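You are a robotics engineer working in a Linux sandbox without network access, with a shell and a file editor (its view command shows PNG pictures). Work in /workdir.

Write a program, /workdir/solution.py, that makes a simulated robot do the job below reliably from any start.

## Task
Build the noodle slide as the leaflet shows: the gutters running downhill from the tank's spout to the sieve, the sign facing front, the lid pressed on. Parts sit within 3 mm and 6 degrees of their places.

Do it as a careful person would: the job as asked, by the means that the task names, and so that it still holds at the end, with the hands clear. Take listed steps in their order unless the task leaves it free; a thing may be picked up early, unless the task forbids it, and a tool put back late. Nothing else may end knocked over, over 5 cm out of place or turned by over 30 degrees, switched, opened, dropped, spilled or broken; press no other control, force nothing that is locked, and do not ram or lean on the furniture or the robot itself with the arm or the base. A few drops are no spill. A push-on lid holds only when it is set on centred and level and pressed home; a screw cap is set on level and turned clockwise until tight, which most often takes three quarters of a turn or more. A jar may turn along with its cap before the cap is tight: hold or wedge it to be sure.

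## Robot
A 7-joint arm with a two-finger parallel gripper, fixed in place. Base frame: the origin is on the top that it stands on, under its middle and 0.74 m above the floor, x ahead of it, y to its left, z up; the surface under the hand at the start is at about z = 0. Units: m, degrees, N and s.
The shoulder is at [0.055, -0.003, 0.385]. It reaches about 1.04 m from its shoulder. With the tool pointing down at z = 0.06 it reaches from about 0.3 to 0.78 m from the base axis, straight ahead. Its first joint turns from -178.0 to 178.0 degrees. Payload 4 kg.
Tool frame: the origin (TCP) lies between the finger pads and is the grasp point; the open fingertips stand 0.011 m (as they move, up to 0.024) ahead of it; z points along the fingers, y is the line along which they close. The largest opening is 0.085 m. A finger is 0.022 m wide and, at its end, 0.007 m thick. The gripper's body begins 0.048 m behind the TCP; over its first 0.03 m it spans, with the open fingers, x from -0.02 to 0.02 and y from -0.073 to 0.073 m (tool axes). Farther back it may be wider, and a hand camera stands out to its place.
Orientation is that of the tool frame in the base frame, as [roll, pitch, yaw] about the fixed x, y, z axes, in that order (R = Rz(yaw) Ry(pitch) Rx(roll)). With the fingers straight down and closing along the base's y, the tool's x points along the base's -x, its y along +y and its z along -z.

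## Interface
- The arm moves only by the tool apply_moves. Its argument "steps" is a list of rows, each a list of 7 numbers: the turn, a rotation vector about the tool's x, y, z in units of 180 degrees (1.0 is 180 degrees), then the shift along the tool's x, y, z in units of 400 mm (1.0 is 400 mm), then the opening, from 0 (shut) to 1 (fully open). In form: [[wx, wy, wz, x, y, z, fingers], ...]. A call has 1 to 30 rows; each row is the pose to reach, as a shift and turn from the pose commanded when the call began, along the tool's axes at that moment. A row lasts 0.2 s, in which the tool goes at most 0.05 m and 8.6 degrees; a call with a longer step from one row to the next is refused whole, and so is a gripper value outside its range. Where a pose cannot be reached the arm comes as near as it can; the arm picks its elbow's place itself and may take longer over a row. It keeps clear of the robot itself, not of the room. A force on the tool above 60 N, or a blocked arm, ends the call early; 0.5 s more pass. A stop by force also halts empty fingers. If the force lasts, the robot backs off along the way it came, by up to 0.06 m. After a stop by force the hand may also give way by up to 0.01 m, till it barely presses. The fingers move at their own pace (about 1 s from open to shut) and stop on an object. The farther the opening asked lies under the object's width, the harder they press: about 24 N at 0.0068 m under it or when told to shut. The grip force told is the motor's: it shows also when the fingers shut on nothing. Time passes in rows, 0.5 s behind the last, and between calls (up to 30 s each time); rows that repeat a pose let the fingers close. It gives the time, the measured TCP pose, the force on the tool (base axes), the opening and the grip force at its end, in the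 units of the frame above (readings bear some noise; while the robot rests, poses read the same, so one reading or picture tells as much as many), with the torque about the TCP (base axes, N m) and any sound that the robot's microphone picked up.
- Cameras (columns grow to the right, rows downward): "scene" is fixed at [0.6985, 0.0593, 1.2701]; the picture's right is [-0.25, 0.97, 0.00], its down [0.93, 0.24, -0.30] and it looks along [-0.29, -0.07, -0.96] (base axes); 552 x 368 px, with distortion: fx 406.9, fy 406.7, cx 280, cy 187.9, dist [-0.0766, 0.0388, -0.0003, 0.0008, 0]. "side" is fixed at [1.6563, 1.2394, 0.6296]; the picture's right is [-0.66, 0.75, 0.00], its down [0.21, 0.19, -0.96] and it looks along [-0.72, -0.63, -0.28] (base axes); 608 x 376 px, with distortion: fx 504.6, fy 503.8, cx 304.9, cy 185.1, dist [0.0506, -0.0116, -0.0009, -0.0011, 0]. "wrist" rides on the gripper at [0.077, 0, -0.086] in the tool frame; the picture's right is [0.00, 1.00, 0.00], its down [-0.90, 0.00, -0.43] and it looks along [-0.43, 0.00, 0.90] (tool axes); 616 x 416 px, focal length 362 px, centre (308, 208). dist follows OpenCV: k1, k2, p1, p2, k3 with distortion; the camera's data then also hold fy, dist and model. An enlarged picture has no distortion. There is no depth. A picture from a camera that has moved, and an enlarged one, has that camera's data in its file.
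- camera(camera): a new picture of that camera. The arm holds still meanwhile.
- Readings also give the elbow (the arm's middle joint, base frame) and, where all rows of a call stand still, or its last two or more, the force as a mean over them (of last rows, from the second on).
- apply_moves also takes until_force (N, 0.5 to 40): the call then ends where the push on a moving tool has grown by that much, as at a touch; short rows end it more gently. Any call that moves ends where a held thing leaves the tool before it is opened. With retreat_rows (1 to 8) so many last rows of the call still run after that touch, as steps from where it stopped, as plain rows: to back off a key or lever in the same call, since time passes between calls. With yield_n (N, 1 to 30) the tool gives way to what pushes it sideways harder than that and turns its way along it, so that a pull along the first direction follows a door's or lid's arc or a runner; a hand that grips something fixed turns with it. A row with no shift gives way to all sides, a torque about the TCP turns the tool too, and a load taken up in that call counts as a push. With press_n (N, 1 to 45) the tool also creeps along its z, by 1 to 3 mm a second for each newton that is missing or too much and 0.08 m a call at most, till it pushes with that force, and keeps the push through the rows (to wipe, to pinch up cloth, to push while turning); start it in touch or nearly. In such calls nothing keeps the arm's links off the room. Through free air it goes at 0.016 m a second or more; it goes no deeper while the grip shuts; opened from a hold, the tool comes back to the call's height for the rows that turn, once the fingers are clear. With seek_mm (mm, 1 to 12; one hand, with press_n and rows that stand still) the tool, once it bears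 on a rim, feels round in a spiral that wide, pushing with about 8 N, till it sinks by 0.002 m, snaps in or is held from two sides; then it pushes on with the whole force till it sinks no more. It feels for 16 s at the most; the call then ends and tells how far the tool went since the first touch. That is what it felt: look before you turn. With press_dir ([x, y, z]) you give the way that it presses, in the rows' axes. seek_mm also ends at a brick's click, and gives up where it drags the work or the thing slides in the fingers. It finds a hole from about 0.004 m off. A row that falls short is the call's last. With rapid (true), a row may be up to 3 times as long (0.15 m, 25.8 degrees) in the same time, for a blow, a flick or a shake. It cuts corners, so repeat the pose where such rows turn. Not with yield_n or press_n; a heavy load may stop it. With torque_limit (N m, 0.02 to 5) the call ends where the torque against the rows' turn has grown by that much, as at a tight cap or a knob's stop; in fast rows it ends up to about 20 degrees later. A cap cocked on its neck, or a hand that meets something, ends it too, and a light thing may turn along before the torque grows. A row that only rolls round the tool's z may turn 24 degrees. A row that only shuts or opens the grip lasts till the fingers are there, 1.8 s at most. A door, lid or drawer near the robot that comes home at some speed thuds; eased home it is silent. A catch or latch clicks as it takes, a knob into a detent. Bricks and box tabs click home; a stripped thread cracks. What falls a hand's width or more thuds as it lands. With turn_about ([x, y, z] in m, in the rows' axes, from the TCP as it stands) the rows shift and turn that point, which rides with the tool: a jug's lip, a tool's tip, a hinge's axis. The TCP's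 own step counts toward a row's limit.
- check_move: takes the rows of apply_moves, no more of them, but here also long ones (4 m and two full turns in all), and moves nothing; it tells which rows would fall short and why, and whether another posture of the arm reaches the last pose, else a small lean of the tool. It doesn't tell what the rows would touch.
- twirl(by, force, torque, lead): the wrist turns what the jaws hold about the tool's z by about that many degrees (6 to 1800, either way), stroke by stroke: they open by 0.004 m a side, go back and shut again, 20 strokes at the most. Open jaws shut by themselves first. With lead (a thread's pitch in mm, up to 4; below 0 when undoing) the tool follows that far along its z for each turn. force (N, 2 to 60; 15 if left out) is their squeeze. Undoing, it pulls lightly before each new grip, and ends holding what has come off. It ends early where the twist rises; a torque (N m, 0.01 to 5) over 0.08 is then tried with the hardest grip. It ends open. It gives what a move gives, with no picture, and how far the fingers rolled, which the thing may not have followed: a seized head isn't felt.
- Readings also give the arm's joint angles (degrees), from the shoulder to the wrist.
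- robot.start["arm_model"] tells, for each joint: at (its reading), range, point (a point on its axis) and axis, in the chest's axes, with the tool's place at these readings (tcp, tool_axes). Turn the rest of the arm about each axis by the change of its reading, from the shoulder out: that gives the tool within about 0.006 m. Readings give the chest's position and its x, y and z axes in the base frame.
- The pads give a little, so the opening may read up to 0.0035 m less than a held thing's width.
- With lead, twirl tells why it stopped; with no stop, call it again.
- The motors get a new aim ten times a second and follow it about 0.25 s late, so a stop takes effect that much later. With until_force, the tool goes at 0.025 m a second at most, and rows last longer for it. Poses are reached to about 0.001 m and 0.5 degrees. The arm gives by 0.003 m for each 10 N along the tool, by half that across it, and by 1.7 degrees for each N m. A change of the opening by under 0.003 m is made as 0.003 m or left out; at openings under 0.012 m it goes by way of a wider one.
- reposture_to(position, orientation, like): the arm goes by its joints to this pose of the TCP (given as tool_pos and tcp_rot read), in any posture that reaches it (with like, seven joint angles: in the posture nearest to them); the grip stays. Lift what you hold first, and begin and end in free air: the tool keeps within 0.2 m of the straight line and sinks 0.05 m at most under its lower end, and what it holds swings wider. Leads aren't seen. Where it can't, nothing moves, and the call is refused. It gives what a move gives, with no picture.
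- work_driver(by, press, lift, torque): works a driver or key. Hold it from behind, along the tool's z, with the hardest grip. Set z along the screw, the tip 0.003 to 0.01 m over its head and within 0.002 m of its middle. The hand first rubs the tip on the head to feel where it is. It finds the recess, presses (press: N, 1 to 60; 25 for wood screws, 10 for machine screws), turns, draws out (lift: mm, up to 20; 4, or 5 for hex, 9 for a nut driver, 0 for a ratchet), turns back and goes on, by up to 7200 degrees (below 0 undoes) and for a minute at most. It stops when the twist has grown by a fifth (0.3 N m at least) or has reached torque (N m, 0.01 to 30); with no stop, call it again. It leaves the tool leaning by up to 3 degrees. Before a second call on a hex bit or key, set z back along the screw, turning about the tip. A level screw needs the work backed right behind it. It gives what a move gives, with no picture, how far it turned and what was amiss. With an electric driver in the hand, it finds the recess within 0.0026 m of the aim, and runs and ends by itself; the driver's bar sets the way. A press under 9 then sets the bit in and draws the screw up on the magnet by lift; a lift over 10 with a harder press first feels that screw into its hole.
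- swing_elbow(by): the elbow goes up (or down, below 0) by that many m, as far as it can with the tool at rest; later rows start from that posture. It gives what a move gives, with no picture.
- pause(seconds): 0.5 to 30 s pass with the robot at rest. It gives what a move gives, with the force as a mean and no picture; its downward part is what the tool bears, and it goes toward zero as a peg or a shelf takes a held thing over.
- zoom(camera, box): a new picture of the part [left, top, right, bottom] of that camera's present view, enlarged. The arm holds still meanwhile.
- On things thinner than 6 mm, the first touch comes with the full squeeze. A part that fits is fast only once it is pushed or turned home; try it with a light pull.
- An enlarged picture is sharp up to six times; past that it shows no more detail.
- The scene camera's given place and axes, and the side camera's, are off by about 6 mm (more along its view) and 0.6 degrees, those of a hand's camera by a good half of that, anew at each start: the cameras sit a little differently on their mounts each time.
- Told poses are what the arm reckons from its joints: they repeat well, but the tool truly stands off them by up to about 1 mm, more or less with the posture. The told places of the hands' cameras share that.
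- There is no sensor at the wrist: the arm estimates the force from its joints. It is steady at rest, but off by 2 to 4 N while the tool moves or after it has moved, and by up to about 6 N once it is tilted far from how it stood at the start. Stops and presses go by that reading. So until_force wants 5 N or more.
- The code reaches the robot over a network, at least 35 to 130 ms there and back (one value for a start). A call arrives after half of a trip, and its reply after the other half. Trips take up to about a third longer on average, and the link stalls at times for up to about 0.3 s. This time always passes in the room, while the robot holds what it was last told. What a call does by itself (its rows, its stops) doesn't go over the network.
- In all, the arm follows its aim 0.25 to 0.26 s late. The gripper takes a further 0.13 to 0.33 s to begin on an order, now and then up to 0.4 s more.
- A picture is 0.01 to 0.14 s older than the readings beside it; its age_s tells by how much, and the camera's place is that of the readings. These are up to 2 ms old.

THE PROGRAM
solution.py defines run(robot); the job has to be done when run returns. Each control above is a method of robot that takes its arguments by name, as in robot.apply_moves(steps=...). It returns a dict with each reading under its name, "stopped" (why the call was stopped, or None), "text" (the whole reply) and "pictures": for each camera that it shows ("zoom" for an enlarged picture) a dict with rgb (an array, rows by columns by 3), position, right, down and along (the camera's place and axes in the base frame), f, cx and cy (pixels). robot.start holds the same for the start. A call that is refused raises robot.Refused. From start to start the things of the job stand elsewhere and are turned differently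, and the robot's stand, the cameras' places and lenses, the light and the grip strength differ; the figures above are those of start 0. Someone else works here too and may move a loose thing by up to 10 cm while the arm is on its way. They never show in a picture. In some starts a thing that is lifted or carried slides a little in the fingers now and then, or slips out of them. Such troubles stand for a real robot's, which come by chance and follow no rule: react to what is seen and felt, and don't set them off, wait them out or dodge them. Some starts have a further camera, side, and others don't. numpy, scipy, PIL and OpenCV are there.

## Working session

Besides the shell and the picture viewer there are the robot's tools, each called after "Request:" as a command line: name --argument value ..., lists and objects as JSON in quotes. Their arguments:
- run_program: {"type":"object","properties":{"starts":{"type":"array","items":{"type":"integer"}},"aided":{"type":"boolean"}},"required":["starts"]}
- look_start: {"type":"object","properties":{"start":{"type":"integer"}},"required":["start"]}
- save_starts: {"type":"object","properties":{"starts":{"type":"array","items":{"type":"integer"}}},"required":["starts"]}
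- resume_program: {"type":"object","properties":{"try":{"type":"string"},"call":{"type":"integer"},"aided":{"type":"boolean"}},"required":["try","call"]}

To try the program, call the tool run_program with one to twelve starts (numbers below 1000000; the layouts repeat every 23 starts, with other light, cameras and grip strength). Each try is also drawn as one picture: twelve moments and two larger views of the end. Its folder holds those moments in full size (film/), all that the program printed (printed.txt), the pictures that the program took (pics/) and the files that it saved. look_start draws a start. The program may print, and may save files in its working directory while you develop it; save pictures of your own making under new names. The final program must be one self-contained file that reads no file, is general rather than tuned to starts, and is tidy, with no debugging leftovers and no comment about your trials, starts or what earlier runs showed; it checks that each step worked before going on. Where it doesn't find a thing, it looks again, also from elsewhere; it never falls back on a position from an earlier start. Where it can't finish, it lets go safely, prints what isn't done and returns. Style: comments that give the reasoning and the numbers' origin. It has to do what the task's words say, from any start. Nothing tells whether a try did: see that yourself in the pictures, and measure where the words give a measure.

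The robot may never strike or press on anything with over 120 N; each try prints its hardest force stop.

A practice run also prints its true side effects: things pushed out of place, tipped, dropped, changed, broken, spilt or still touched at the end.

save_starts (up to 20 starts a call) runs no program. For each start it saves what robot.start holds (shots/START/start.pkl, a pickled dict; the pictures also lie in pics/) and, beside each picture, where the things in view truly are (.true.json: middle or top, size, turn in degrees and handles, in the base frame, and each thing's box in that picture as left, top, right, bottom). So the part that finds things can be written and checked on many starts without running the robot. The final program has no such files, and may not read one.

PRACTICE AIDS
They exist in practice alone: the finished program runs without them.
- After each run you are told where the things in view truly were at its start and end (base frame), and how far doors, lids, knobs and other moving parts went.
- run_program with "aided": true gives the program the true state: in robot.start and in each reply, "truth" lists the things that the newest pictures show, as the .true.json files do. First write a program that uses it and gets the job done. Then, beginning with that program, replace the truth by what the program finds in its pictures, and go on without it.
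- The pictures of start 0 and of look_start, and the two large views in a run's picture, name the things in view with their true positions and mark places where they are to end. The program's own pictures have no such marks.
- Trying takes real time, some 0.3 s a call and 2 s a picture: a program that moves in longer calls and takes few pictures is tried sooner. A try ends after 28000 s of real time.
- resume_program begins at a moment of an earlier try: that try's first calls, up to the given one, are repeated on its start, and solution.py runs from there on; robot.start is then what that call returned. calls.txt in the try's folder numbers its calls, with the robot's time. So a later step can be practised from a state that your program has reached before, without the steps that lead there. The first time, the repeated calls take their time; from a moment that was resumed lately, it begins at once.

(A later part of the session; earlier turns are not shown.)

```bash
cd /workdir && cat src/e_colours.py src/f_sight.py src/g_search.py
```

```text
# -------------------------------------------------------------------- colours

# Each colour is a mixture of Gaussians, fitted to labelled pictures. A row holds the share in
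# per cent, then the means and the spreads of warmth, greenness and brightness (see `tones`),
# in hundredths and relative to the table top.
COLOURS = {
    TABLE: [(58, 0, 0, 0, 4, 1, 18), (35, 0, 0, -25, 5, 1, 25), (6, 7, 2, -67, 5, 2, 32),
            (1, 26, 4, -85, 12, 3, 74)],
    WOOD: [(48, 70, 9, 34, 5, 1, 13), (28, 77, 10, 21, 4, 1, 17), (12, 68, 8, -39, 10, 2, 45),
           (7, 92, 12, -48, 14, 2, 35), (6, 58, 8, 43, 6, 3, 12)],
    CREAM: [(34, 66, 14, 16, 5, 2, 20), (23, 77, 17, -21, 6, 2, 41), (22, 57, 11, 35, 6, 2, 17),
            (12, 90, 22, -77, 8, 4, 40), (8, 49, 9, -40, 14, 3, 40)],
    GREEN: [(36, 88, 46, -10, 8, 4, 24), (33, 77, 37, -33, 12, 6, 42), (19, 57, 27, -27, 9, 5, 25),
            (8, 101, 52, -88, 12, 12, 41), (4, 41, 20, -55, 13, 5, 43)],
    NODE: [(54, 86, 37, -58, 7, 3, 33), (46, 76, 32, -64, 7, 3, 34)],
    BROWN: [(46, 66, -3, -67, 16, 3, 32), (29, 90, 3, -71, 11, 4, 26), (17, 115, 9, -112, 16, 5, 38),
            (9, 79, -1, -139, 18, 5, 27)],
    WHITE: [(60, 28, 2, -23, 6, 1, 41), (19, 23, 1, 44, 4, 1, 21), (9, 11, 0, -25, 8, 1, 33),
            (6, 48, 4, 15, 8, 2, 27), (6, 51, 4, -68, 14, 3, 55)],
    BLUE: [(38, -53, -10, -73, 17, 3, 32), (24, 10, -10, -44, 13, 3, 27), (20, 43, -1, -28, 14, 4, 40),
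           (18, -26, -5, -64, 12, 2, 28)],
    WEAVE: [(52, 97, 14, -17, 7, 2, 26), (25, 87, 9, -36, 8, 3, 37), (23, 115, 17, -69, 11, 4, 35)],
    HOLE: [(37, 99, 13, -82, 8, 2, 32), (35, 81, 9, -52, 9, 2, 33), (27, 126, 20, -122, 15, 5, 36)],
    PAPER: [(65, 36, 2, 30, 4, 1, 19), (35, 63, 8, -18, 28, 6, 29)],
    PRINT: [(59, 22, 0, 26, 11, 3, 27), (41, -35, -9, -52, 32, 4, 36)],
}
TONE_LOW, TONE_STEP, TONE_BINS = np.array([-1.6, -0.5, -2.6]), np.array([0.035, 0.02, 0.12]), (110, 70, 32)


def tones(rgb):
    """In logarithms, exposure and colour cast only add a constant to these three."""
    red, green, blue = np.moveaxis(np.log(rgb.astype(np.float32) + 4), -1, 0)
    return np.stack([red - blue, green - (red + blue) / 2, green], -1)


@functools.cache
def evidence_table():
    """For each bin of tones, the logarithm of each colour's probability."""
    centres = TONE_LOW + (np.indices(TONE_BINS).reshape(3, -1).T + 0.5) * TONE_STEP
    density = np.zeros((len(centres), UNKNOWN + 1), np.float32)
    for colour, rows in COLOURS.items():
        for share, *numbers in np.array(rows) / 100:
            mean, spread = numbers[:3], numbers[3:]
            density[:, colour] += share / np.prod(spread) * np.exp(-0.5 * (((centres - mean) / spread) ** 2).sum(1))
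    density[-1, [WOOD, CREAM, WHITE, PAPER, PRINT]] = 300, 200, 100, 100, 100  # the bin for glare
    density[:, UNKNOWN] = 1.0  # tones that fit nothing speak for no colour
    table = np.log(density / density.sum(1, keepdims=True) + 0.004)
    table[:, UNKNOWN] = -1.5
    return table


# ---------------------------------------------------------------------- sight

class View:
    """A picture of the hand camera, with the hand as it stood in it.

    `mount` is the camera's error on its mount; all views share the one array.
    """

    def __init__(self, picture, hand, mount):
        axes = np.stack([picture[name] for name in ("right", "down", "along")], 1)
        self.told = pose(picture["position"], Rotation.from_matrix(axes).as_matrix())
        self.mount, self.hand = mount, hand
        self.focal, self.centre = picture["f"], np.array([picture["cx"], picture["cy"]])
        self.size = np.array(picture["rgb"].shape[1::-1])
        smooth = cv2.GaussianBlur(picture["rgb"].astype(np.float32), (0, 0), 0.7)
        self.image, self.tones, self.bins = np.sqrt(smooth) * 16, tones(smooth), None
        self.glaring = smooth.max(2) > 250

    @property
    def camera(self):
        return self.told @ self.mount

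    def balance(self, table_tone):
        index = ((self.tones - table_tone - TONE_LOW) / TONE_STEP).astype(int)
        self.bins = np.ravel_multi_index(np.moveaxis(index, -1, 0), TONE_BINS, mode="clip")
        self.bins[self.glaring] = -1
        return self

    def evidence(self, pixels, colours):
        column, row = np.moveaxis(np.clip(pixels, 0, self.size - 1).astype(int), -1, 0)
        return evidence_table()[self.bins[row, column], colours]

    def project(self, points):
        local = apply(inverse(self.camera), points)
        return local[..., :2] / np.maximum(local[..., 2:], 0.005) * self.focal + self.centre

    def shows(self, pixels, margin=3):
        return ((pixels > margin) & (pixels < self.size - margin)).all(-1)

    def grid(self, step):
        return np.stack(np.meshgrid(*(np.arange(step / 2, size, step) for size in self.size)), -1)

    def render(self, things, pixels):
        """Depth, colour and index of the thing that each pixel should show."""
        rays = np.c_[(pixels.reshape(-1, 2) - self.centre) / self.focal, np.ones(pixels.size // 2)]
        found = cast([*things, self.hand], self.camera, rays)
        return [values.reshape(pixels.shape[:-1]) for values in found]


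def cast(things, camera, rays):
    depth, colour, owner = np.full(len(rays), np.inf), np.full(len(rays), UNKNOWN), np.full(len(rays), -1)
    for index, thing in enumerate(things):
        shape, frame = thing.shape, inverse(camera) @ thing.pose
        vertices = apply(frame, shape.vertices)
        near = np.arange(len(rays))
        if vertices[:, 2].min() > 0.005:
            flat = vertices[:, :2] / vertices[:, 2:]
            near = near[((rays[:, :2] > flat.min(0)) & (rays[:, :2] < flat.max(0))).all(1)]
        if not len(near):
            continue
        quads, normals = vertices[shape.faces], shape.normals @ frame[:3, :3].T
        offsets = (normals * quads[:, 0]).sum(1)
        front = np.nonzero(offsets < 0)[0]
        # A ray passes through a face if it lies on the inner side of all four of its edges.
        fences = np.cross(quads[front], np.roll(quads[front], -1, 1)).astype(np.float32)
        inside = np.ones((len(near), len(front)), bool)
        for fence in fences.transpose(1, 2, 0):
            inside &= rays[near].astype(np.float32) @ fence <= 0
        ray, face = np.nonzero(inside)
        ray, face = near[ray], front[face]
        distance = offsets[face] / np.minimum((rays[ray] * normals[face]).sum(1), -1e-9)
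        np.minimum.at(depth, ray, distance)
        first = distance == depth[ray]
        colour[ray[first]], owner[ray[first]] = shape.colours[face[first]], index
    return depth, colour, owner


def outline(view, thing, scene, spacing):
    """Points on the thing's visible edges, their pixels, and the directions across the edges there."""
    shape, eye = thing.shape, view.camera[:3, 3]
    vertices = apply(thing.pose, shape.vertices)
    facing = (shape.normals @ thing.pose[:3, :3].T * (vertices[shape.faces[:, 0]] - eye)).sum(1) < 0
    left, right = facing[shape.edges[:, 2]], facing[shape.edges[:, 3]]
    starts, ends = vertices[shape.edges[(left != right) | (left & shape.marked), :2].T]
    sights = (starts + ends) / 2 - eye
    lengths = np.linalg.norm(np.cross(ends - starts, sights), axis=1) / (sights ** 2).sum(1) * view.focal
    passed = np.r_[0, np.cumsum(lengths)]
    marks = np.arange(spacing / 2, passed[-1], spacing)
    edge = np.searchsorted(passed, marks) - 1
    along = (ends - starts)[edge]
    points = starts[edge] + along * ((marks - passed[edge]) / lengths[edge])[:, None]
    pixels, depth = view.project(points), apply(inverse(view.camera), points)[:, 2]
    keep = view.shows(pixels) & (depth > 0.02)
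    keep[keep] = view.render(scene, pixels[keep])[0] > depth[keep] - 0.7 * MM
    tangent = unit(view.project(points + unit(along) * 0.1 * MM) - pixels)
    return points[keep], pixels[keep], (tangent[:, ::-1] * [1, -1])[keep]


def match_edges(view, thing, scene, reach):
    """Looks for the thing's edges up to `reach` (m) from where they should be.

    Returns the edge points, how their pixels move across the edge for a move of the point,
    how far off the edge was found (pixels), the weight of that find and the search width.
    """
    pixel_size = max(np.linalg.norm(thing.middle - view.camera[:3, 3]), 0.1) / view.focal
    spacing = np.clip(thing.shape.radius / pixel_size / 25, 2.5, 7)
    points, pixels, across = outline(view, thing, scene, spacing)
    width = int(np.clip(reach / pixel_size, 2, 30)) + 1
    steps, sides = np.arange(-width, width + 1), np.array([-5, -3, -1.5, 1.5, 3, 5])
    _, colours, owners = view.render(scene, pixels[:, None] + across[:, None] * sides[:, None])
    keep = (owners != len(scene)).all(1)  # the hand's model is too rough to trust its outline
    points, pixels, across, colours = points[keep], pixels[keep], across[keep], colours[keep]
    if not len(points):
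        return None

    def across_edge(offsets):
        return pixels[:, None] + across[:, None] * offsets[:, None]

    line_ = (across_edge(np.arange(-width - 1, width + 2)) - 0.5).astype(np.float32)
    tangent = (across[:, None, ::-1] * [1, -1]).astype(np.float32)
    profile = sum(cv2.remap(view.image, line_ + tangent * off, None, cv2.INTER_LINEAR,
                            borderMode=cv2.BORDER_REPLICATE) for off in (-1.5, 0, 1.5)) / 3
    slope = np.linalg.norm(profile[:, 2:] - profile[:, :-2], axis=2) / 2
    likeness = np.mean([view.evidence(across_edge(steps + side), colours[:, [k]])
                        for k, side in enumerate(sides)], 0)
    peak = (slope[:, 1:-1] >= slope[:, :-2]) & (slope[:, 1:-1] >= slope[:, 2:])
    merit = likeness + np.log(np.minimum(slope, 20) + 1) - (steps / width) ** 2
    row, best = np.arange(len(points)), np.where(peak, merit[:, 1:-1], -np.inf).argmax(1) + 1
    before, at, after = slope[row, best - 1], slope[row, best], slope[row, best + 1]
    offsets = steps[best] + np.clip(0.5 * (before - after) / np.minimum(before - 2 * at + after, -1e-6), -1, 1)
    weights = peak.any(1) * np.clip((at - 1.5) / 5, 0, 1) * np.clip((likeness[row, best] + 4) / 2, 0, 1)
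    if reach > 2 * MM:  # in a wide search, a crease within one colour is easily mistaken
        weights[(colours[:, 1:5] == colours[:, [1]]).all(1)] *= 0.3
    local = apply(inverse(view.camera), points)
    motion = np.c_[across, -(across * local[:, :2]).sum(1) / local[:, 2]] * view.focal / local[:, 2:]
    return points, motion @ view.camera[:3, :3].T, offsets, weights, np.full(len(points), width)


# How far a pose may be off: shifts along x, y, z in mm, then turns about them in degrees.
RESTING, ANYHOW, KNOWN_MOUNT = (20, 20, 0.2, 0.1, 0.1, 20), (20,) * 6, (1e-3,) * 6


def fit(things, views, scene, spread=RESTING, reaches=(8, 5, 3, 1.8, 1.2), axes=np.eye(3), mount=KNOWN_MOUNT):
    """Moves the things as one body, and the camera's mount, till the edges lie on those in the views."""
    spreads = np.r_[spread, mount] * np.tile(np.repeat([MM, np.radians(1)], 3), 2)
    total = np.zeros(12)
    for reach in reaches:
        rows, found, pivot = [], [], pose(things[0].middle, axes)
        for thing, view in itertools.product(things, views):
            match = match_edges(view, thing, scene, reach * MM)
            if match:
                points, motion, *result = match
                of_body, of_camera = motion @ axes, -motion @ view.camera[:3, :3]
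                rows.append(np.c_[of_body, np.cross(apply(inverse(pivot), points), of_body),
                                  of_camera, np.cross(apply(inverse(view.camera), points), of_camera)])
                found.append(result)
        if not rows:
            return
        rows, step = np.concatenate(rows) * spreads, np.zeros(12)
        offsets, weights, widths = np.concatenate(found, 1)
        for scale in (1.0, 0.5, 0.3, 0.2, 0.2):  # ever less trust in edges that disagree with the rest
            trust = weights / (1 + ((offsets - rows @ step) / (scale * widths)) ** 2)
            step = np.linalg.solve(rows.T * trust @ rows + np.eye(12), rows.T @ (trust * offsets) - total)
        total += step
        for thing, frame in [(thing, thing.pose) for thing in things]:
            thing.pose = pivot @ nudge((step * spreads)[:6]) @ inverse(pivot) @ frame
        views[0].mount[:] = views[0].mount @ nudge((step * spreads)[6:])


# ------------------------------------------------------------- finding things

CELL = 0.005
WORK_AREA = np.array([[-0.25, -0.85], [0.8, 0.85]])  # corners of all that the arm can reach


def table_tone(views):
    """The table top's tone: it is the bluest thing that fills much of the pictures."""
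    seen = np.concatenate([view.tones[:view.size[1] * 3 // 5:4, ::4].reshape(-1, 3) for view in views])
    warmth = np.percentile(seen[:, 0], 10)
    return np.median(seen[np.abs(seen[:, 0] - warmth) < 0.1], 0)


def from_above(view, image, area, height):
    """A coarse map of the picture, laid out on the level plane at `height`; x runs down the rows."""
    scale = image.shape[1] / view.size[0]
    lens = np.array([[view.focal, 0, view.centre[0]], [0, view.focal, view.centre[1]], [0, 0, 1]])
    lens = np.array([[scale, 0, -0.5], [0, scale, -0.5], [0, 0, 1]]) @ lens
    plane = np.array([[0, CELL, area[0, 0]], [CELL, 0, area[0, 1]], [0, 0, height], [0, 0, 1]])
    size = np.ceil((area[1] - area[0]) / CELL).astype(int)
    warp = lens @ inverse(view.camera)[:3] @ plane
    result = cv2.warpPerspective(image.astype(np.float32), warp, size[::-1].tolist(),
                                 flags=cv2.INTER_LINEAR | cv2.WARP_INVERSE_MAP)
    ahead = np.arange(size[0])[:, None] * warp[2, 1] + np.arange(size[1]) * warp[2, 0] + warp[2, 2] > 0
    return result * ahead


def find_table(views):
    """The table's corners: the bounds of the largest patch of its colour."""
    votes = sum(from_above(view, view.evidence(view.grid(2), TABLE) > -0.7, WORK_AREA, 0) for view in views)
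    patch = cv2.morphologyEx((votes > 0.5).astype(np.uint8), cv2.MORPH_OPEN, np.ones((7, 7)))
    _, _, boxes, _ = cv2.connectedComponentsWithStats(cv2.morphologyEx(patch, cv2.MORPH_CLOSE, np.ones((9, 9))))
    y, x, width, length, _ = max(boxes[1:], key=lambda box: box[4])
    return WORK_AREA[0] + np.array([[x, y], [x + length, y + width]]) * CELL


def lying_ways(shape):
    """The ways, other than upright, in which a part can lie on a level top."""
    if shape is SIGN:  # on a face, propped up by its collar, or on an edge
        return [turn("x", 92.5), turn("y", 90)]
    if shape is GUTTER:  # on a rim and its foot, or on both rims
        return [turn("x", 83), turn("x", -83), turn("x", 180) @ turn("y", -5)]
    if shape is TANK:  # with its spout up or to a side, or on its mouth
        return [turn("y", -90) @ turn("z", angle) for angle in (0, 60, -60, 115, -115)] + [turn("x", 180)]
    if shape is LID:  # on its knob and rim, or on its knob alone
        return [turn("x", 143), turn("x", 180)]
    if shape is CUP:
        return [turn("x", 90), turn("x", 180)]
    return [turn("x", 90 if shape.turns == 4 else 180)]


def resting(shape, ways, heights=(0,)):
    """The poses in which the shape, turned in these ways, reaches down to these heights (mm)."""
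    return [shift(z=height * MM - apply(way, shape.vertices)[:, 2].min()) @ way
            for way in ways for height in heights]


def surface_dots(shape, rest):
    """About 150 points that show from above, each with its colour and its weight."""
    thing, dots = Thing(shape, rest), []
    rays = np.c_[np.mgrid[-40:41, -40:41].reshape(2, -1).T / 40 * shape.radius / 3, np.ones(81 ** 2)]
    for bearing in range(45, 360, 90):
        camera = pose(thing.middle) @ turn("z", bearing) @ turn("x", 158) @ shift(z=-3)
        depth, colour, owner = cast([thing], camera, rays)
        dots.append(np.c_[apply(camera, rays[owner == 0] * depth[owner == 0, None]), colour[owner == 0]])
    dots = np.random.default_rng(0).permutation(np.concatenate(dots))[:150]
    dots = np.c_[dots, np.ones(len(dots))]
    if shape is LEAFLET:  # the wall has its colour too, so it is known by where the paper ends
        rim = [(0.012, y, 0) for y in np.linspace(-0.2, 0.2, 40)]
        rim += [(-0.55 * z, y, z) for z in np.linspace(0, 0.15, 15) for y in (-0.222, 0.222)]
        dots = np.r_[dots, [(*point, PAPER, -1) for point in rim]]
    return dots


def candidates(shape, ways, views, scene, area, count):
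    """The poses in which the shape best explains what the scene so far leaves unexplained."""
    margin = int(2.1 * shape.radius / CELL) + 1
    padded = area + np.array([[-margin], [margin]]) * CELL
    size = np.ceil((padded[1] - padded[0]) / CELL).astype(int) - 2 * margin
    pictures = []
    for view in views:
        pixels = view.grid(4)
        depth, expected, owner = view.render(scene, pixels)
        slope = np.dstack([(pixels - view.centre) / view.focal, np.ones(depth.shape)]) @ view.camera[2, :3]
        front = np.where(owner == len(scene), 9, view.camera[2, 3] + slope * np.minimum(depth, 9))
        own = {colour: view.evidence(pixels, colour) for colour in set(shape.colours)}
        # Seen from another side, a dot may show another of the shape's colours.
        any_own, known = np.max(list(own.values()), 0) - 1.5, view.evidence(pixels, expected)
        # In the shade, the leaflet's paper passes for white.
        known = np.where(expected == PAPER, np.maximum(known, view.evidence(pixels, WHITE)), known)
        pictures.append((view, front, {c: np.maximum(own[c], any_own) - known for c in own}))

    @functools.cache
    def layer(level, colour):
        total, seen = 0, 0
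        for view, front, gains in pictures:
            open_ = front < level * CELL + 0.015
            total += from_above(view, gains[colour] * open_, padded, level * CELL)
            seen += from_above(view, open_, padded, level * CELL)
        return total / (seen + 0.5)

    @functools.cache
    def taken(level):
        cells = np.indices(size).reshape(2, -1).T * CELL + area[0]
        points, solids = np.c_[cells, np.full(len(cells), level * CELL)], Obstacles(scene)
        return np.concatenate([(solids.distances(some, 0)[0] < 0).any(0)
                               for some in np.array_split(points, size[0])]).reshape(size)

    found = []
    for way in ways:
        dots = surface_dots(shape, way)
        dots[:, :2] -= apply(way, shape.centre)[:2]
        upright = abs(way[2, 2]) > 0.999
        span = 360 if not upright else 360 / shape.turns if shape.turns else 1
        steps = int(np.ceil(span / 360 * np.linalg.norm(dots[:, :2], axis=1).max() * 2 * np.pi / 0.012))
        for yaw in np.arange(steps) * span / steps:
            score = np.where(taken(round(apply(way, shape.centre)[2] / CELL)), -np.inf, 0).astype(np.float32)
            cells = np.round(np.c_[apply(turn("z", yaw), dots[:, :3]) / CELL + [margin, margin, 0], dots[:, 3:]])
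            for x, y, level, colour, weight in cells.astype(int).tolist():
                score += weight * layer(level, colour)[x:x + size[0], y:y + size[1]]
            for _ in range(3):
                x, y = np.unravel_index(score.argmax(), size)
                place = area[0] + np.array([x, y]) * CELL
                frame = shift(*place) @ turn("z", yaw) @ shift(*-apply(way, shape.centre)[:2]) @ way
                found.append((score[x, y] / len(dots), frame))
                score[max(x - 5, 0):x + 6, max(y - 5, 0):y + 6] = -np.inf
    result = []
    for score, frame in sorted(found, key=lambda entry: -entry[0]):
        middle = apply(frame, shape.centre)
        rivals = [(np.linalg.norm(apply(other, shape.centre) - middle), apart(frame, other)[1]) for _, other in result]
        # After the best ones come as many from other places, in case those all belong to one false find.
        if score > 0.3 and len(result) < 2 * count and all(
                distance > 0.07 or len(result) < count and (distance > 0.02 or angle > 40)
                for distance, angle in rivals):
            result.append((score, frame))
    return result


def agreement(thing, views, scene):
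    """The share of the thing's edges that the views bear out, and how many edge points they show."""
    matches = [match for view in views if (match := match_edges(view, thing, scene, 2 * MM))]
    if not matches:
        return 0.0, 0
    offsets, weights, widths = np.concatenate([match[2:] for match in matches], 1)
    return (weights * np.exp(-(offsets / (0.45 * widths)) ** 2)).mean(), len(offsets)
```

```bash
cd /workdir && cat src/h_arm.py src/i_bench.py
```

```text
# ------------------------------------------------------------------------ arm

class Trouble(Exception):
    """A step didn't go as planned."""


class Arm:
    def __init__(self, robot):
        self.robot, self.opening = robot, 85
        self.load = None  # the thing in the fingers, posed in the tool frame
        self.snapped = False  # whether a snap has been heard
        self.note(robot.start)
        self.aim = self.tool  # the pose last commanded, from which the rows of a call count

    def call(self, control, **arguments):
        try:
            self.note(getattr(self.robot, control)(**arguments))
        except self.robot.Refused as refusal:
            raise Trouble(f"a move was refused: {refusal}") from refusal

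    def note(self, reply):
        axes = Rotation.from_euler("xyz", reply["tcp_rot"], degrees=True).as_matrix()
        self.tool = pose(reply["tool_pos"], axes)
        self.gap, self.stopped = reply["finger_gap"] / MM, reply["stopped"]
        self.snapped |= "snap" in reply["text"]
        # Routes take it that the elbow is up and that the wrist's joints haven't wound round.
        swivel, bend, roll = reply["joint angles"][4:]
        self.elbow_aside = np.linalg.norm(reply["elbow"] - elbow_and_wrist(self.tool)[0])
        self.wound = (abs(swivel) > 110 and abs(bend) > 30 or abs(roll - polar(self.tool)[5]) > 150
                      or self.elbow_aside > 0.25)

    @property
    def hand(self):
        gap = int(np.clip(round(self.gap), 0, 85))
        return hand_shape(gap, gap)

    def rows(self, poses, **options):
        """One call through these poses."""
        steps = np.array([twist(inverse(self.aim) @ frame) for frame in poses])
        steps = np.c_[steps[:, 3:] / np.pi, steps[:, :3] / 0.4, np.full(len(steps), self.opening / 85)]
        self.call("apply_moves", steps=steps.round(6).tolist(), **options)
        # After a stop, or at the edge of its reach, the arm's aim is where it stands. Otherwise
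        # what's left is mostly friction; taking over a third of it keeps errors from adding up.
        short = self.stopped or apart(poses[-1], self.tool)[0] > 4 * MM
        self.aim = self.tool if short else between(poses[-1], self.tool, 0.3)
        if self.load and self.gap < 1:
            raise Trouble("it has slipped out of the fingers")
        if self.stopped and not options:
            raise Trouble(self.stopped)

    def follow(self, poses, pace=0.035, **options):
        """Runs along the poses at up to `pace` a row, easing in and out of each call."""
        poses = [self.aim, *poses]
        effort = np.cumsum([0] + [max(distance / pace, angle / 6.5, 1e-6)
                                  for distance, angle in map(apart, poses, poses[1:])])
        bounds = np.linspace(0, effort[-1], 2 + int(effort[-1] / 24))
        for begin, end in zip(bounds, bounds[1:]):
            speeds = np.r_[0.3, 0.7, np.ones(max(int(np.ceil(end - begin)) - 2, 0)), 0.7, 0.3]
            marks = np.interp(begin + (end - begin) * np.cumsum(speeds) / speeds.sum(), effort, range(len(poses)))
            index = np.minimum(marks.astype(int), len(poses) - 2)
            self.rows([between(poses[at], poses[at + 1], share) for at, share in zip(index, marks - index)],
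                      **options)
            if self.aim is self.tool:  # stopped, or fallen short
                return

    def go(self, target, pace=0.02):
        """Straight to the target, and again if the tool ends up beside it."""
        for allowed in (0.3, 1.2, 1.2):  # mm, and a third as many degrees
            distance, angle = apart(self.tool, target)
            if distance < allowed * MM and angle < allowed / 3:
                return
            self.follow(line(self.aim, target), pace)
        if apart(self.tool, target)[0] > 3 * MM:
            raise Trouble("the arm doesn't get there")

    def feel(self, target, force, pace):
        """Straight towards the target till the tool meets `force`; tells whether it did."""
        start = self.aim
        self.follow(line(start, target), pace, until_force=force)
        if self.stopped:  # the aim then stays on the line, as far along as the tool got
            way = (target - start)[:3, 3]
            self.aim = between(start, target, (self.tool - start)[:3, 3] @ way / (way @ way))
        return bool(self.stopped)

    def run_route(self, target, things, area, lowest=0.0):
        legs = route(self.aim, target, self.hand, self.load, Obstacles(things), area, lowest)
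        if legs is None:
            raise Trouble("there is no clear way")
        for leg in legs:
            for piece in np.array_split(leg, 1 + len(leg) // 20) if len(leg) > 1 else []:
                self.follow(piece, 0.025 if self.load else 0.035)
                if apart(self.tool, piece[-1])[0] > 0.02:
                    raise Trouble("the arm doesn't get there")
                if self.elbow_aside > 0.05:  # it lags behind when the arm turns about its base
                    self.call("swing_elbow", by=0.3)

    def unwind(self, things, area):
        """Back to the usual posture by the joints. The tool may swing wide, so this is done high up."""
        bearing, distance, height, *angles = polar(self.aim)
        if height < 0.45:
            self.run_route(unpolar(bearing, distance, 0.48, *angles), things, area)
        bearing = float(np.clip(bearing, -50, 50))
        tool = unpolar(bearing, 0.4, 0.52, 0, 0, 0)
        self.call("reposture_to", position=tool[:3, 3].tolist(), like=[bearing, 20, 0, 65, 0, 95, 0],
                  orientation=Rotation.from_matrix(tool[:3, :3]).as_euler("xyz", degrees=True).tolist())
        self.aim = self.tool

    def travel(self, target, things, area, lowest=0.0):
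        if self.wound and not self.load:
            self.unwind(things, area)
        self.run_route(target, things, area, lowest)
        self.go(target)

    def set_fingers(self, opening):
        if opening != self.opening:
            self.opening = opening
            self.rows([self.aim] * 3)


# --------------------------------------------------- what is where on the table

# Tool poses, as for unpolar, whose pictures together cover the table from right to left.
SURVEY = [(-48, 0.37, 0.51, -7, -19, -22), (-35, 0.37, 0.5, 2, -8, 15), (0, 0.2, 0.51, 0, -20, 0),
          (27, 0.36, 0.44, -4, 3, 48), (50, 0.38, 0.52, -5, -14, -20), (82, 0.38, 0.52, -3, -15, -12)]
# Large and plain things first: what they explain can't then be mistaken for a small thing.
PARTS = [POLES[6], POLES[5], POLES[4], POLES[3], *[GUTTER] * 5, TUB, SIEVE, TANK, POLES[2], POLES[1],
         SIGN, CUP, CUP, LID]
MOUNT_ERROR = (3, 3, 6, 0.4, 0.4, 0.4)  # as stated for the hand camera
NARROW, WIDE = (1.8, 1.5, 1, 1), (7, 5, 3.5, 2.5, 2, 1.5, 1)  # how far edges are sought, in mm
# A model in its right place has 0.65 to 0.9 of its edges borne out, in a wrong place up to 0.3.
SURE, LIKELY = 0.55, 0.35


def lookalikes(thing):
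    """Its pose, and those turned about its axis or slid along it that are easily confused with it."""
    shape = thing.shape
    angles = range(0, 360, 20) if shape is TANK else {1: (0, 180), 4: (0, 30, 60)}.get(shape.turns, [0])
    slides = []
    if shape is GUTTER:
        slides = [at_mm(x=along) for along in range(-66, 67, 12)]
    elif shape.turns > 1 and lean(thing.pose) > 45:
        slides = [at_mm(z=along) for along in (-40, -26, -13, 13, 26, 40)]
    return [thing.pose @ change for change in [turn("z", angle) for angle in angles] + slides]


def merit(thing, views, scene):
    """How well a pose fits, by its edges and a little by the colours inside them."""
    colours = []
    for view in views:
        corners = view.project(apply(thing.pose, thing.shape.vertices))
        low, high = np.clip([corners.min(0), corners.max(0)], 0, view.size)
        pixels = low + (high - low) * (np.mgrid[:30, :30].reshape(2, -1).T + 0.5) / 30
        _, colour, owner = view.render(scene, pixels)
        colours.append(view.evidence(pixels, colour)[(owner == scene.index(thing)) & view.shows(pixels)])
    colours = np.concatenate(colours)
    return agreement(thing, views, scene)[0] + 0.1 * (colours.mean() if len(colours) else -5)


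class Bench:
    """The things on the table, and the ways of looking for them."""

    def __init__(self, robot):
        self.robot, self.arm, self.mount = robot, Arm(robot), np.eye(4)
        self.camera_in_tool = inverse(self.arm.tool) @ View(robot.start["pictures"]["wrist"], None, None).told
        self.things, self.tone, self.area, self.sweeps = [Thing(STAND)], np.zeros(3), WORK_AREA, 0
        self.table = self.leaflet = self.rack = None
        self.board, self.board_home = Thing(BOARD), None  # the board's pose as measured from many sides

    def without(self, *these):
        return [thing for thing in self.things if not any(map(thing.moves_with, these))]

    def forget(self, *these):
        self.things = self.without(*these)

    def parts(self, shape=None):
        return [thing for thing in self.things if thing.shape in ([shape] if shape else PARTS)]

    def loose(self, shape=None):
        return [thing for thing in self.parts(shape) if not thing.carrier]

    def missing(self):
        return [shape for at, shape in enumerate(PARTS) if PARTS[:at].count(shape) >= len(self.parts(shape))]

    def look(self):
        view = View(self.robot.camera(camera="wrist")["pictures"]["wrist"], None, self.mount)
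        # The told place of the camera has an offset of its own; the tool's reading hasn't.
        view.told = self.arm.tool @ self.camera_in_tool
        view.hand = Thing(self.arm.hand, self.arm.tool)
        return view.balance(self.tone)

    def sweep(self):
        """Pictures of the whole table from high up, from the nearer end on, and each time from elsewhere."""
        arm, views = self.arm, []
        aside = np.array([8, 0, 0, 0, 0, 25]) * (0, 1, -1, 0.5, -0.5)[self.sweeps % 5]
        self.sweeps += 1
        for numbers in SURVEY[::1 if arm.tool[1, 3] < 0 else -1]:
            tool = unpolar(*numbers + aside)
            if Obstacles(self.things).gaps(tool, arm.hand).min() < 0.025:
                tool = unpolar(*numbers)
            arm.travel(tool, self.things, self.area, lowest=0.44)
            arm.set_fingers(85)  # open, they hide least
            views.append(self.look())
        return views

    def views_of(self, point, distance, spins, lowest=0.0):
        """Pictures of `point` from that far, with the hand spun about so; fewer where it has no room."""
        tools = np.array([pose(point) @ turn("z", heading) @ turn("x", 180) @ turn("y", pitch)
                          @ shift(*-apply(self.camera_in_tool, (distance + more) * UP))
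                          for more in (0, 0.07, 0.14, 0.21) for heading in range(0, 360, 15)
                          for pitch in (0, -15, 15, -30, 30)])
        farther = np.linalg.norm(tools[:, :3, 3] - point, axis=1) * 8
        obstacles, views = Obstacles(self.things), []
        for spin in spins:
            costs = strain(tools) + np.abs(polar(tools)[:, 5] - spin) / 30 + farther
            for tool in tools[np.argsort(costs)[:np.isfinite(costs).sum()]]:
                if tool[2, 3] >= lowest and obstacles.gaps(tool, self.arm.hand).min() > 0.025:
                    self.arm.travel(tool, self.things, self.area, lowest)
                    views.append(self.look())
                    break
        return views

    def refine(self, thing, views, spread, guesses=(), doubt=None, axes=np.eye(3)):
        """Fits a known thing anew and tells how well it fits.

        It is sought close to its pose, then more widely round each guess, with the spread `doubt`.
        """
        fit([thing], views, self.things, spread, NARROW, axes)
        if guesses:
            options = [(merit(thing, views, self.things) + 0.03, thing.pose)]  # a guess must do clearly better
            for thing.pose in guesses:
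                fit([thing], views, self.things, doubt or spread, WIDE, axes)
                options.append((merit(thing, views, self.things), thing.pose))
            best = max(options, key=lambda option: option[0])
            thing.pose = best[1]
            if best is not options[0]:
                fit([thing], views, self.things, doubt or spread, WIDE[2:], axes)
        return agreement(thing, views, self.things)[0]

    def search(self, shape, views, ways, spread, reaches, guesses=()):
        """The thing of this shape that the views show best, with its merit and agreement."""
        spots = [RACK_SIGN_HOLE] if shape is SIGN else RACK_HOLES if shape.turns == 4 else []
        holes = [self.rack.pose @ at_mm(*spot, RACK_TOP - TENON) for spot in spots if self.rack]
        options, known = [], Obstacles(self.things)
        count = 5 if shape in PARTS else 15  # the parts beside the rack or the leaflet blur their outline
        for score, frame in [*candidates(shape, ways, views, self.things, self.area, count),
                             *((1, guess) for guess in guesses)]:
            for hole in holes:
                if apart(hole, frame)[0] < 0.017 and lean(frame) < 5:
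                    frame = nearest_alike(shape, hole, frame)
            thing = Thing(shape, frame)
            fit([thing], views, self.things + [thing], spread, reaches)
            thing.fallen = spread is ANYHOW
            if shape not in PARTS or known.overlap(thing) < 0.3:  # else its edges are another thing's
                options.append((merit(thing, views, self.things + [thing]) + 0.1 * score, thing))
        quality, thing = max(options, key=lambda option: option[0], default=(-1, None))
        return quality, agreement(thing, views, self.things + [thing])[0] if thing else 0, thing

    def find(self, shape, views, guesses=(), anyhow=False, reaches=(6, 4, 2.5)):
        """Adds the thing of this shape if the views show one: as it is laid out, or else lying anyhow."""
        ways = [np.eye(4), *lying_ways(shape)]
        stages = [(resting(shape, ways if shape is SIGN else ways[:1]), RESTING, reaches, guesses)]
        if anyhow:
            leaning = [turn(axis, angle) @ way for way in ways for axis in "xy" for angle in (-25, 25)]
            stages += [(resting(shape, ways, (0, BOARD_TOP)), ANYHOW, (12, 9, 6, 4, 3, 2), guesses),
                       (resting(shape, leaning, (0, BOARD_TOP)), ANYHOW, (12, 9, 6, 4, 3, 2)),
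                       (resting(shape, ways, range(55, 300, 30)), ANYHOW, (12, 9, 6, 4, 3, 2))]
        best = -1, 0, None
        for stage in stages:
            best = max(best, self.search(shape, views, *stage), key=lambda option: option[0])
            if best[1] > SURE:
                break
        if best[1] < LIKELY and shape in PARTS or not best[2]:
            return None
        self.things.append(best[2])
        return best[2]

    def find_room(self, views):
        self.tone = table_tone(views)
        self.area = find_table([view.balance(self.tone) for view in views])
        (back, right), (front, left) = self.area / MM
        top = at_mm((front + back) / 2, (left + right) / 2)
        self.table = Thing(Shape("table").block((front - back) / 2, (left - right) / 2, -30, 0, TABLE, top).finish())
        wall = Thing(Shape("wall").block(100, 2000, -700, 2000, UNKNOWN).finish(), at_mm(back - 115))
        self.things += [self.table, wall]  # the table stands against the wall

    def find_board(self, views):
        options, mount, scene = [], self.mount.copy(), self.without(self.board)
        for _, frame in candidates(BOARD, [np.eye(4)], views, scene, self.area, 3):
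            board, self.mount[:] = Thing(BOARD, frame), mount
            fit([board], views, scene + [board], reaches=(12, 8, 5, 3), mount=MOUNT_ERROR)
            options.append((agreement(board, views, scene + [board])[0], board.pose, self.mount.copy()))
        share, frame, self.mount[:] = max(options, key=lambda option: option[0], default=(0, None, mount))
        if share < LIKELY:
            self.mount[:] = mount
            raise Trouble("the board isn't to be seen")
        self.board.pose, self.board_home = frame, None
        if self.board not in self.things:
            self.things.append(self.board)

    def measure_board(self, views):
        """Close pictures with the hand turned three ways tell the camera mount's shift from its tilt."""
        views = views + self.views_of(self.board.middle, 0.2, (0, -100, 100))
        fit([self.board], views, self.things, reaches=(6, 4, 2.5, 1.5, 1, 1), mount=MOUNT_ERROR)
        self.board_home = self.board.pose
        for thing in self.loose() + [self.rack] * bool(self.rack):
            fit([thing], views, self.things, ANYHOW if thing.fallen else RESTING, (4, 2.5, 1.5))

    def close_views(self, thing):
        return self.views_of(thing.middle, max(0.2, 1.8 * thing.shape.radius), (-60, 60))

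    def confirm(self, thing, views):
        """Fits a new find to these and to two closer pictures; forgets it if they don't bear it out."""
        spread, thing.close_up = ANYHOW if thing.fallen else RESTING, True
        if self.refine(thing, views + self.close_views(thing), spread, lookalikes(thing)) < LIKELY:
            self.forget(thing)

    def survey(self, views, guesses):
        """Finds whatever has moved or isn't known; `guesses` are things as they may well be."""
        first = not self.table
        if first:
            self.find_room(views)
        if self.board not in self.things or agreement(self.board, views, self.things)[0] < LIKELY:
            self.find_board(views)
        shown = {thing: agreement(thing, views, self.things) for thing in self.loose()}
        gone = [thing for thing, (share, count) in shown.items() if share < LIKELY and count > 30]
        self.forget(*gone)
        self.leaflet = self.leaflet or self.find(LEAFLET, views, reaches=(15, 10, 6, 3))
        self.rack = self.rack or self.find(RACK, views)
        found = [self.find(shape, views, [guess.pose for guess in gone + guesses if guess.shape is shape], not first)
                 for shape in self.missing()]
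        if self.board_home is None:
            if self.rack:  # which way round it stands shows once its poles are known
                self.refine(self.rack, views, RESTING, lookalikes(self.rack))
            self.measure_board(views)
        for thing in found:
            if thing and not first:
                self.confirm(thing, views)
```

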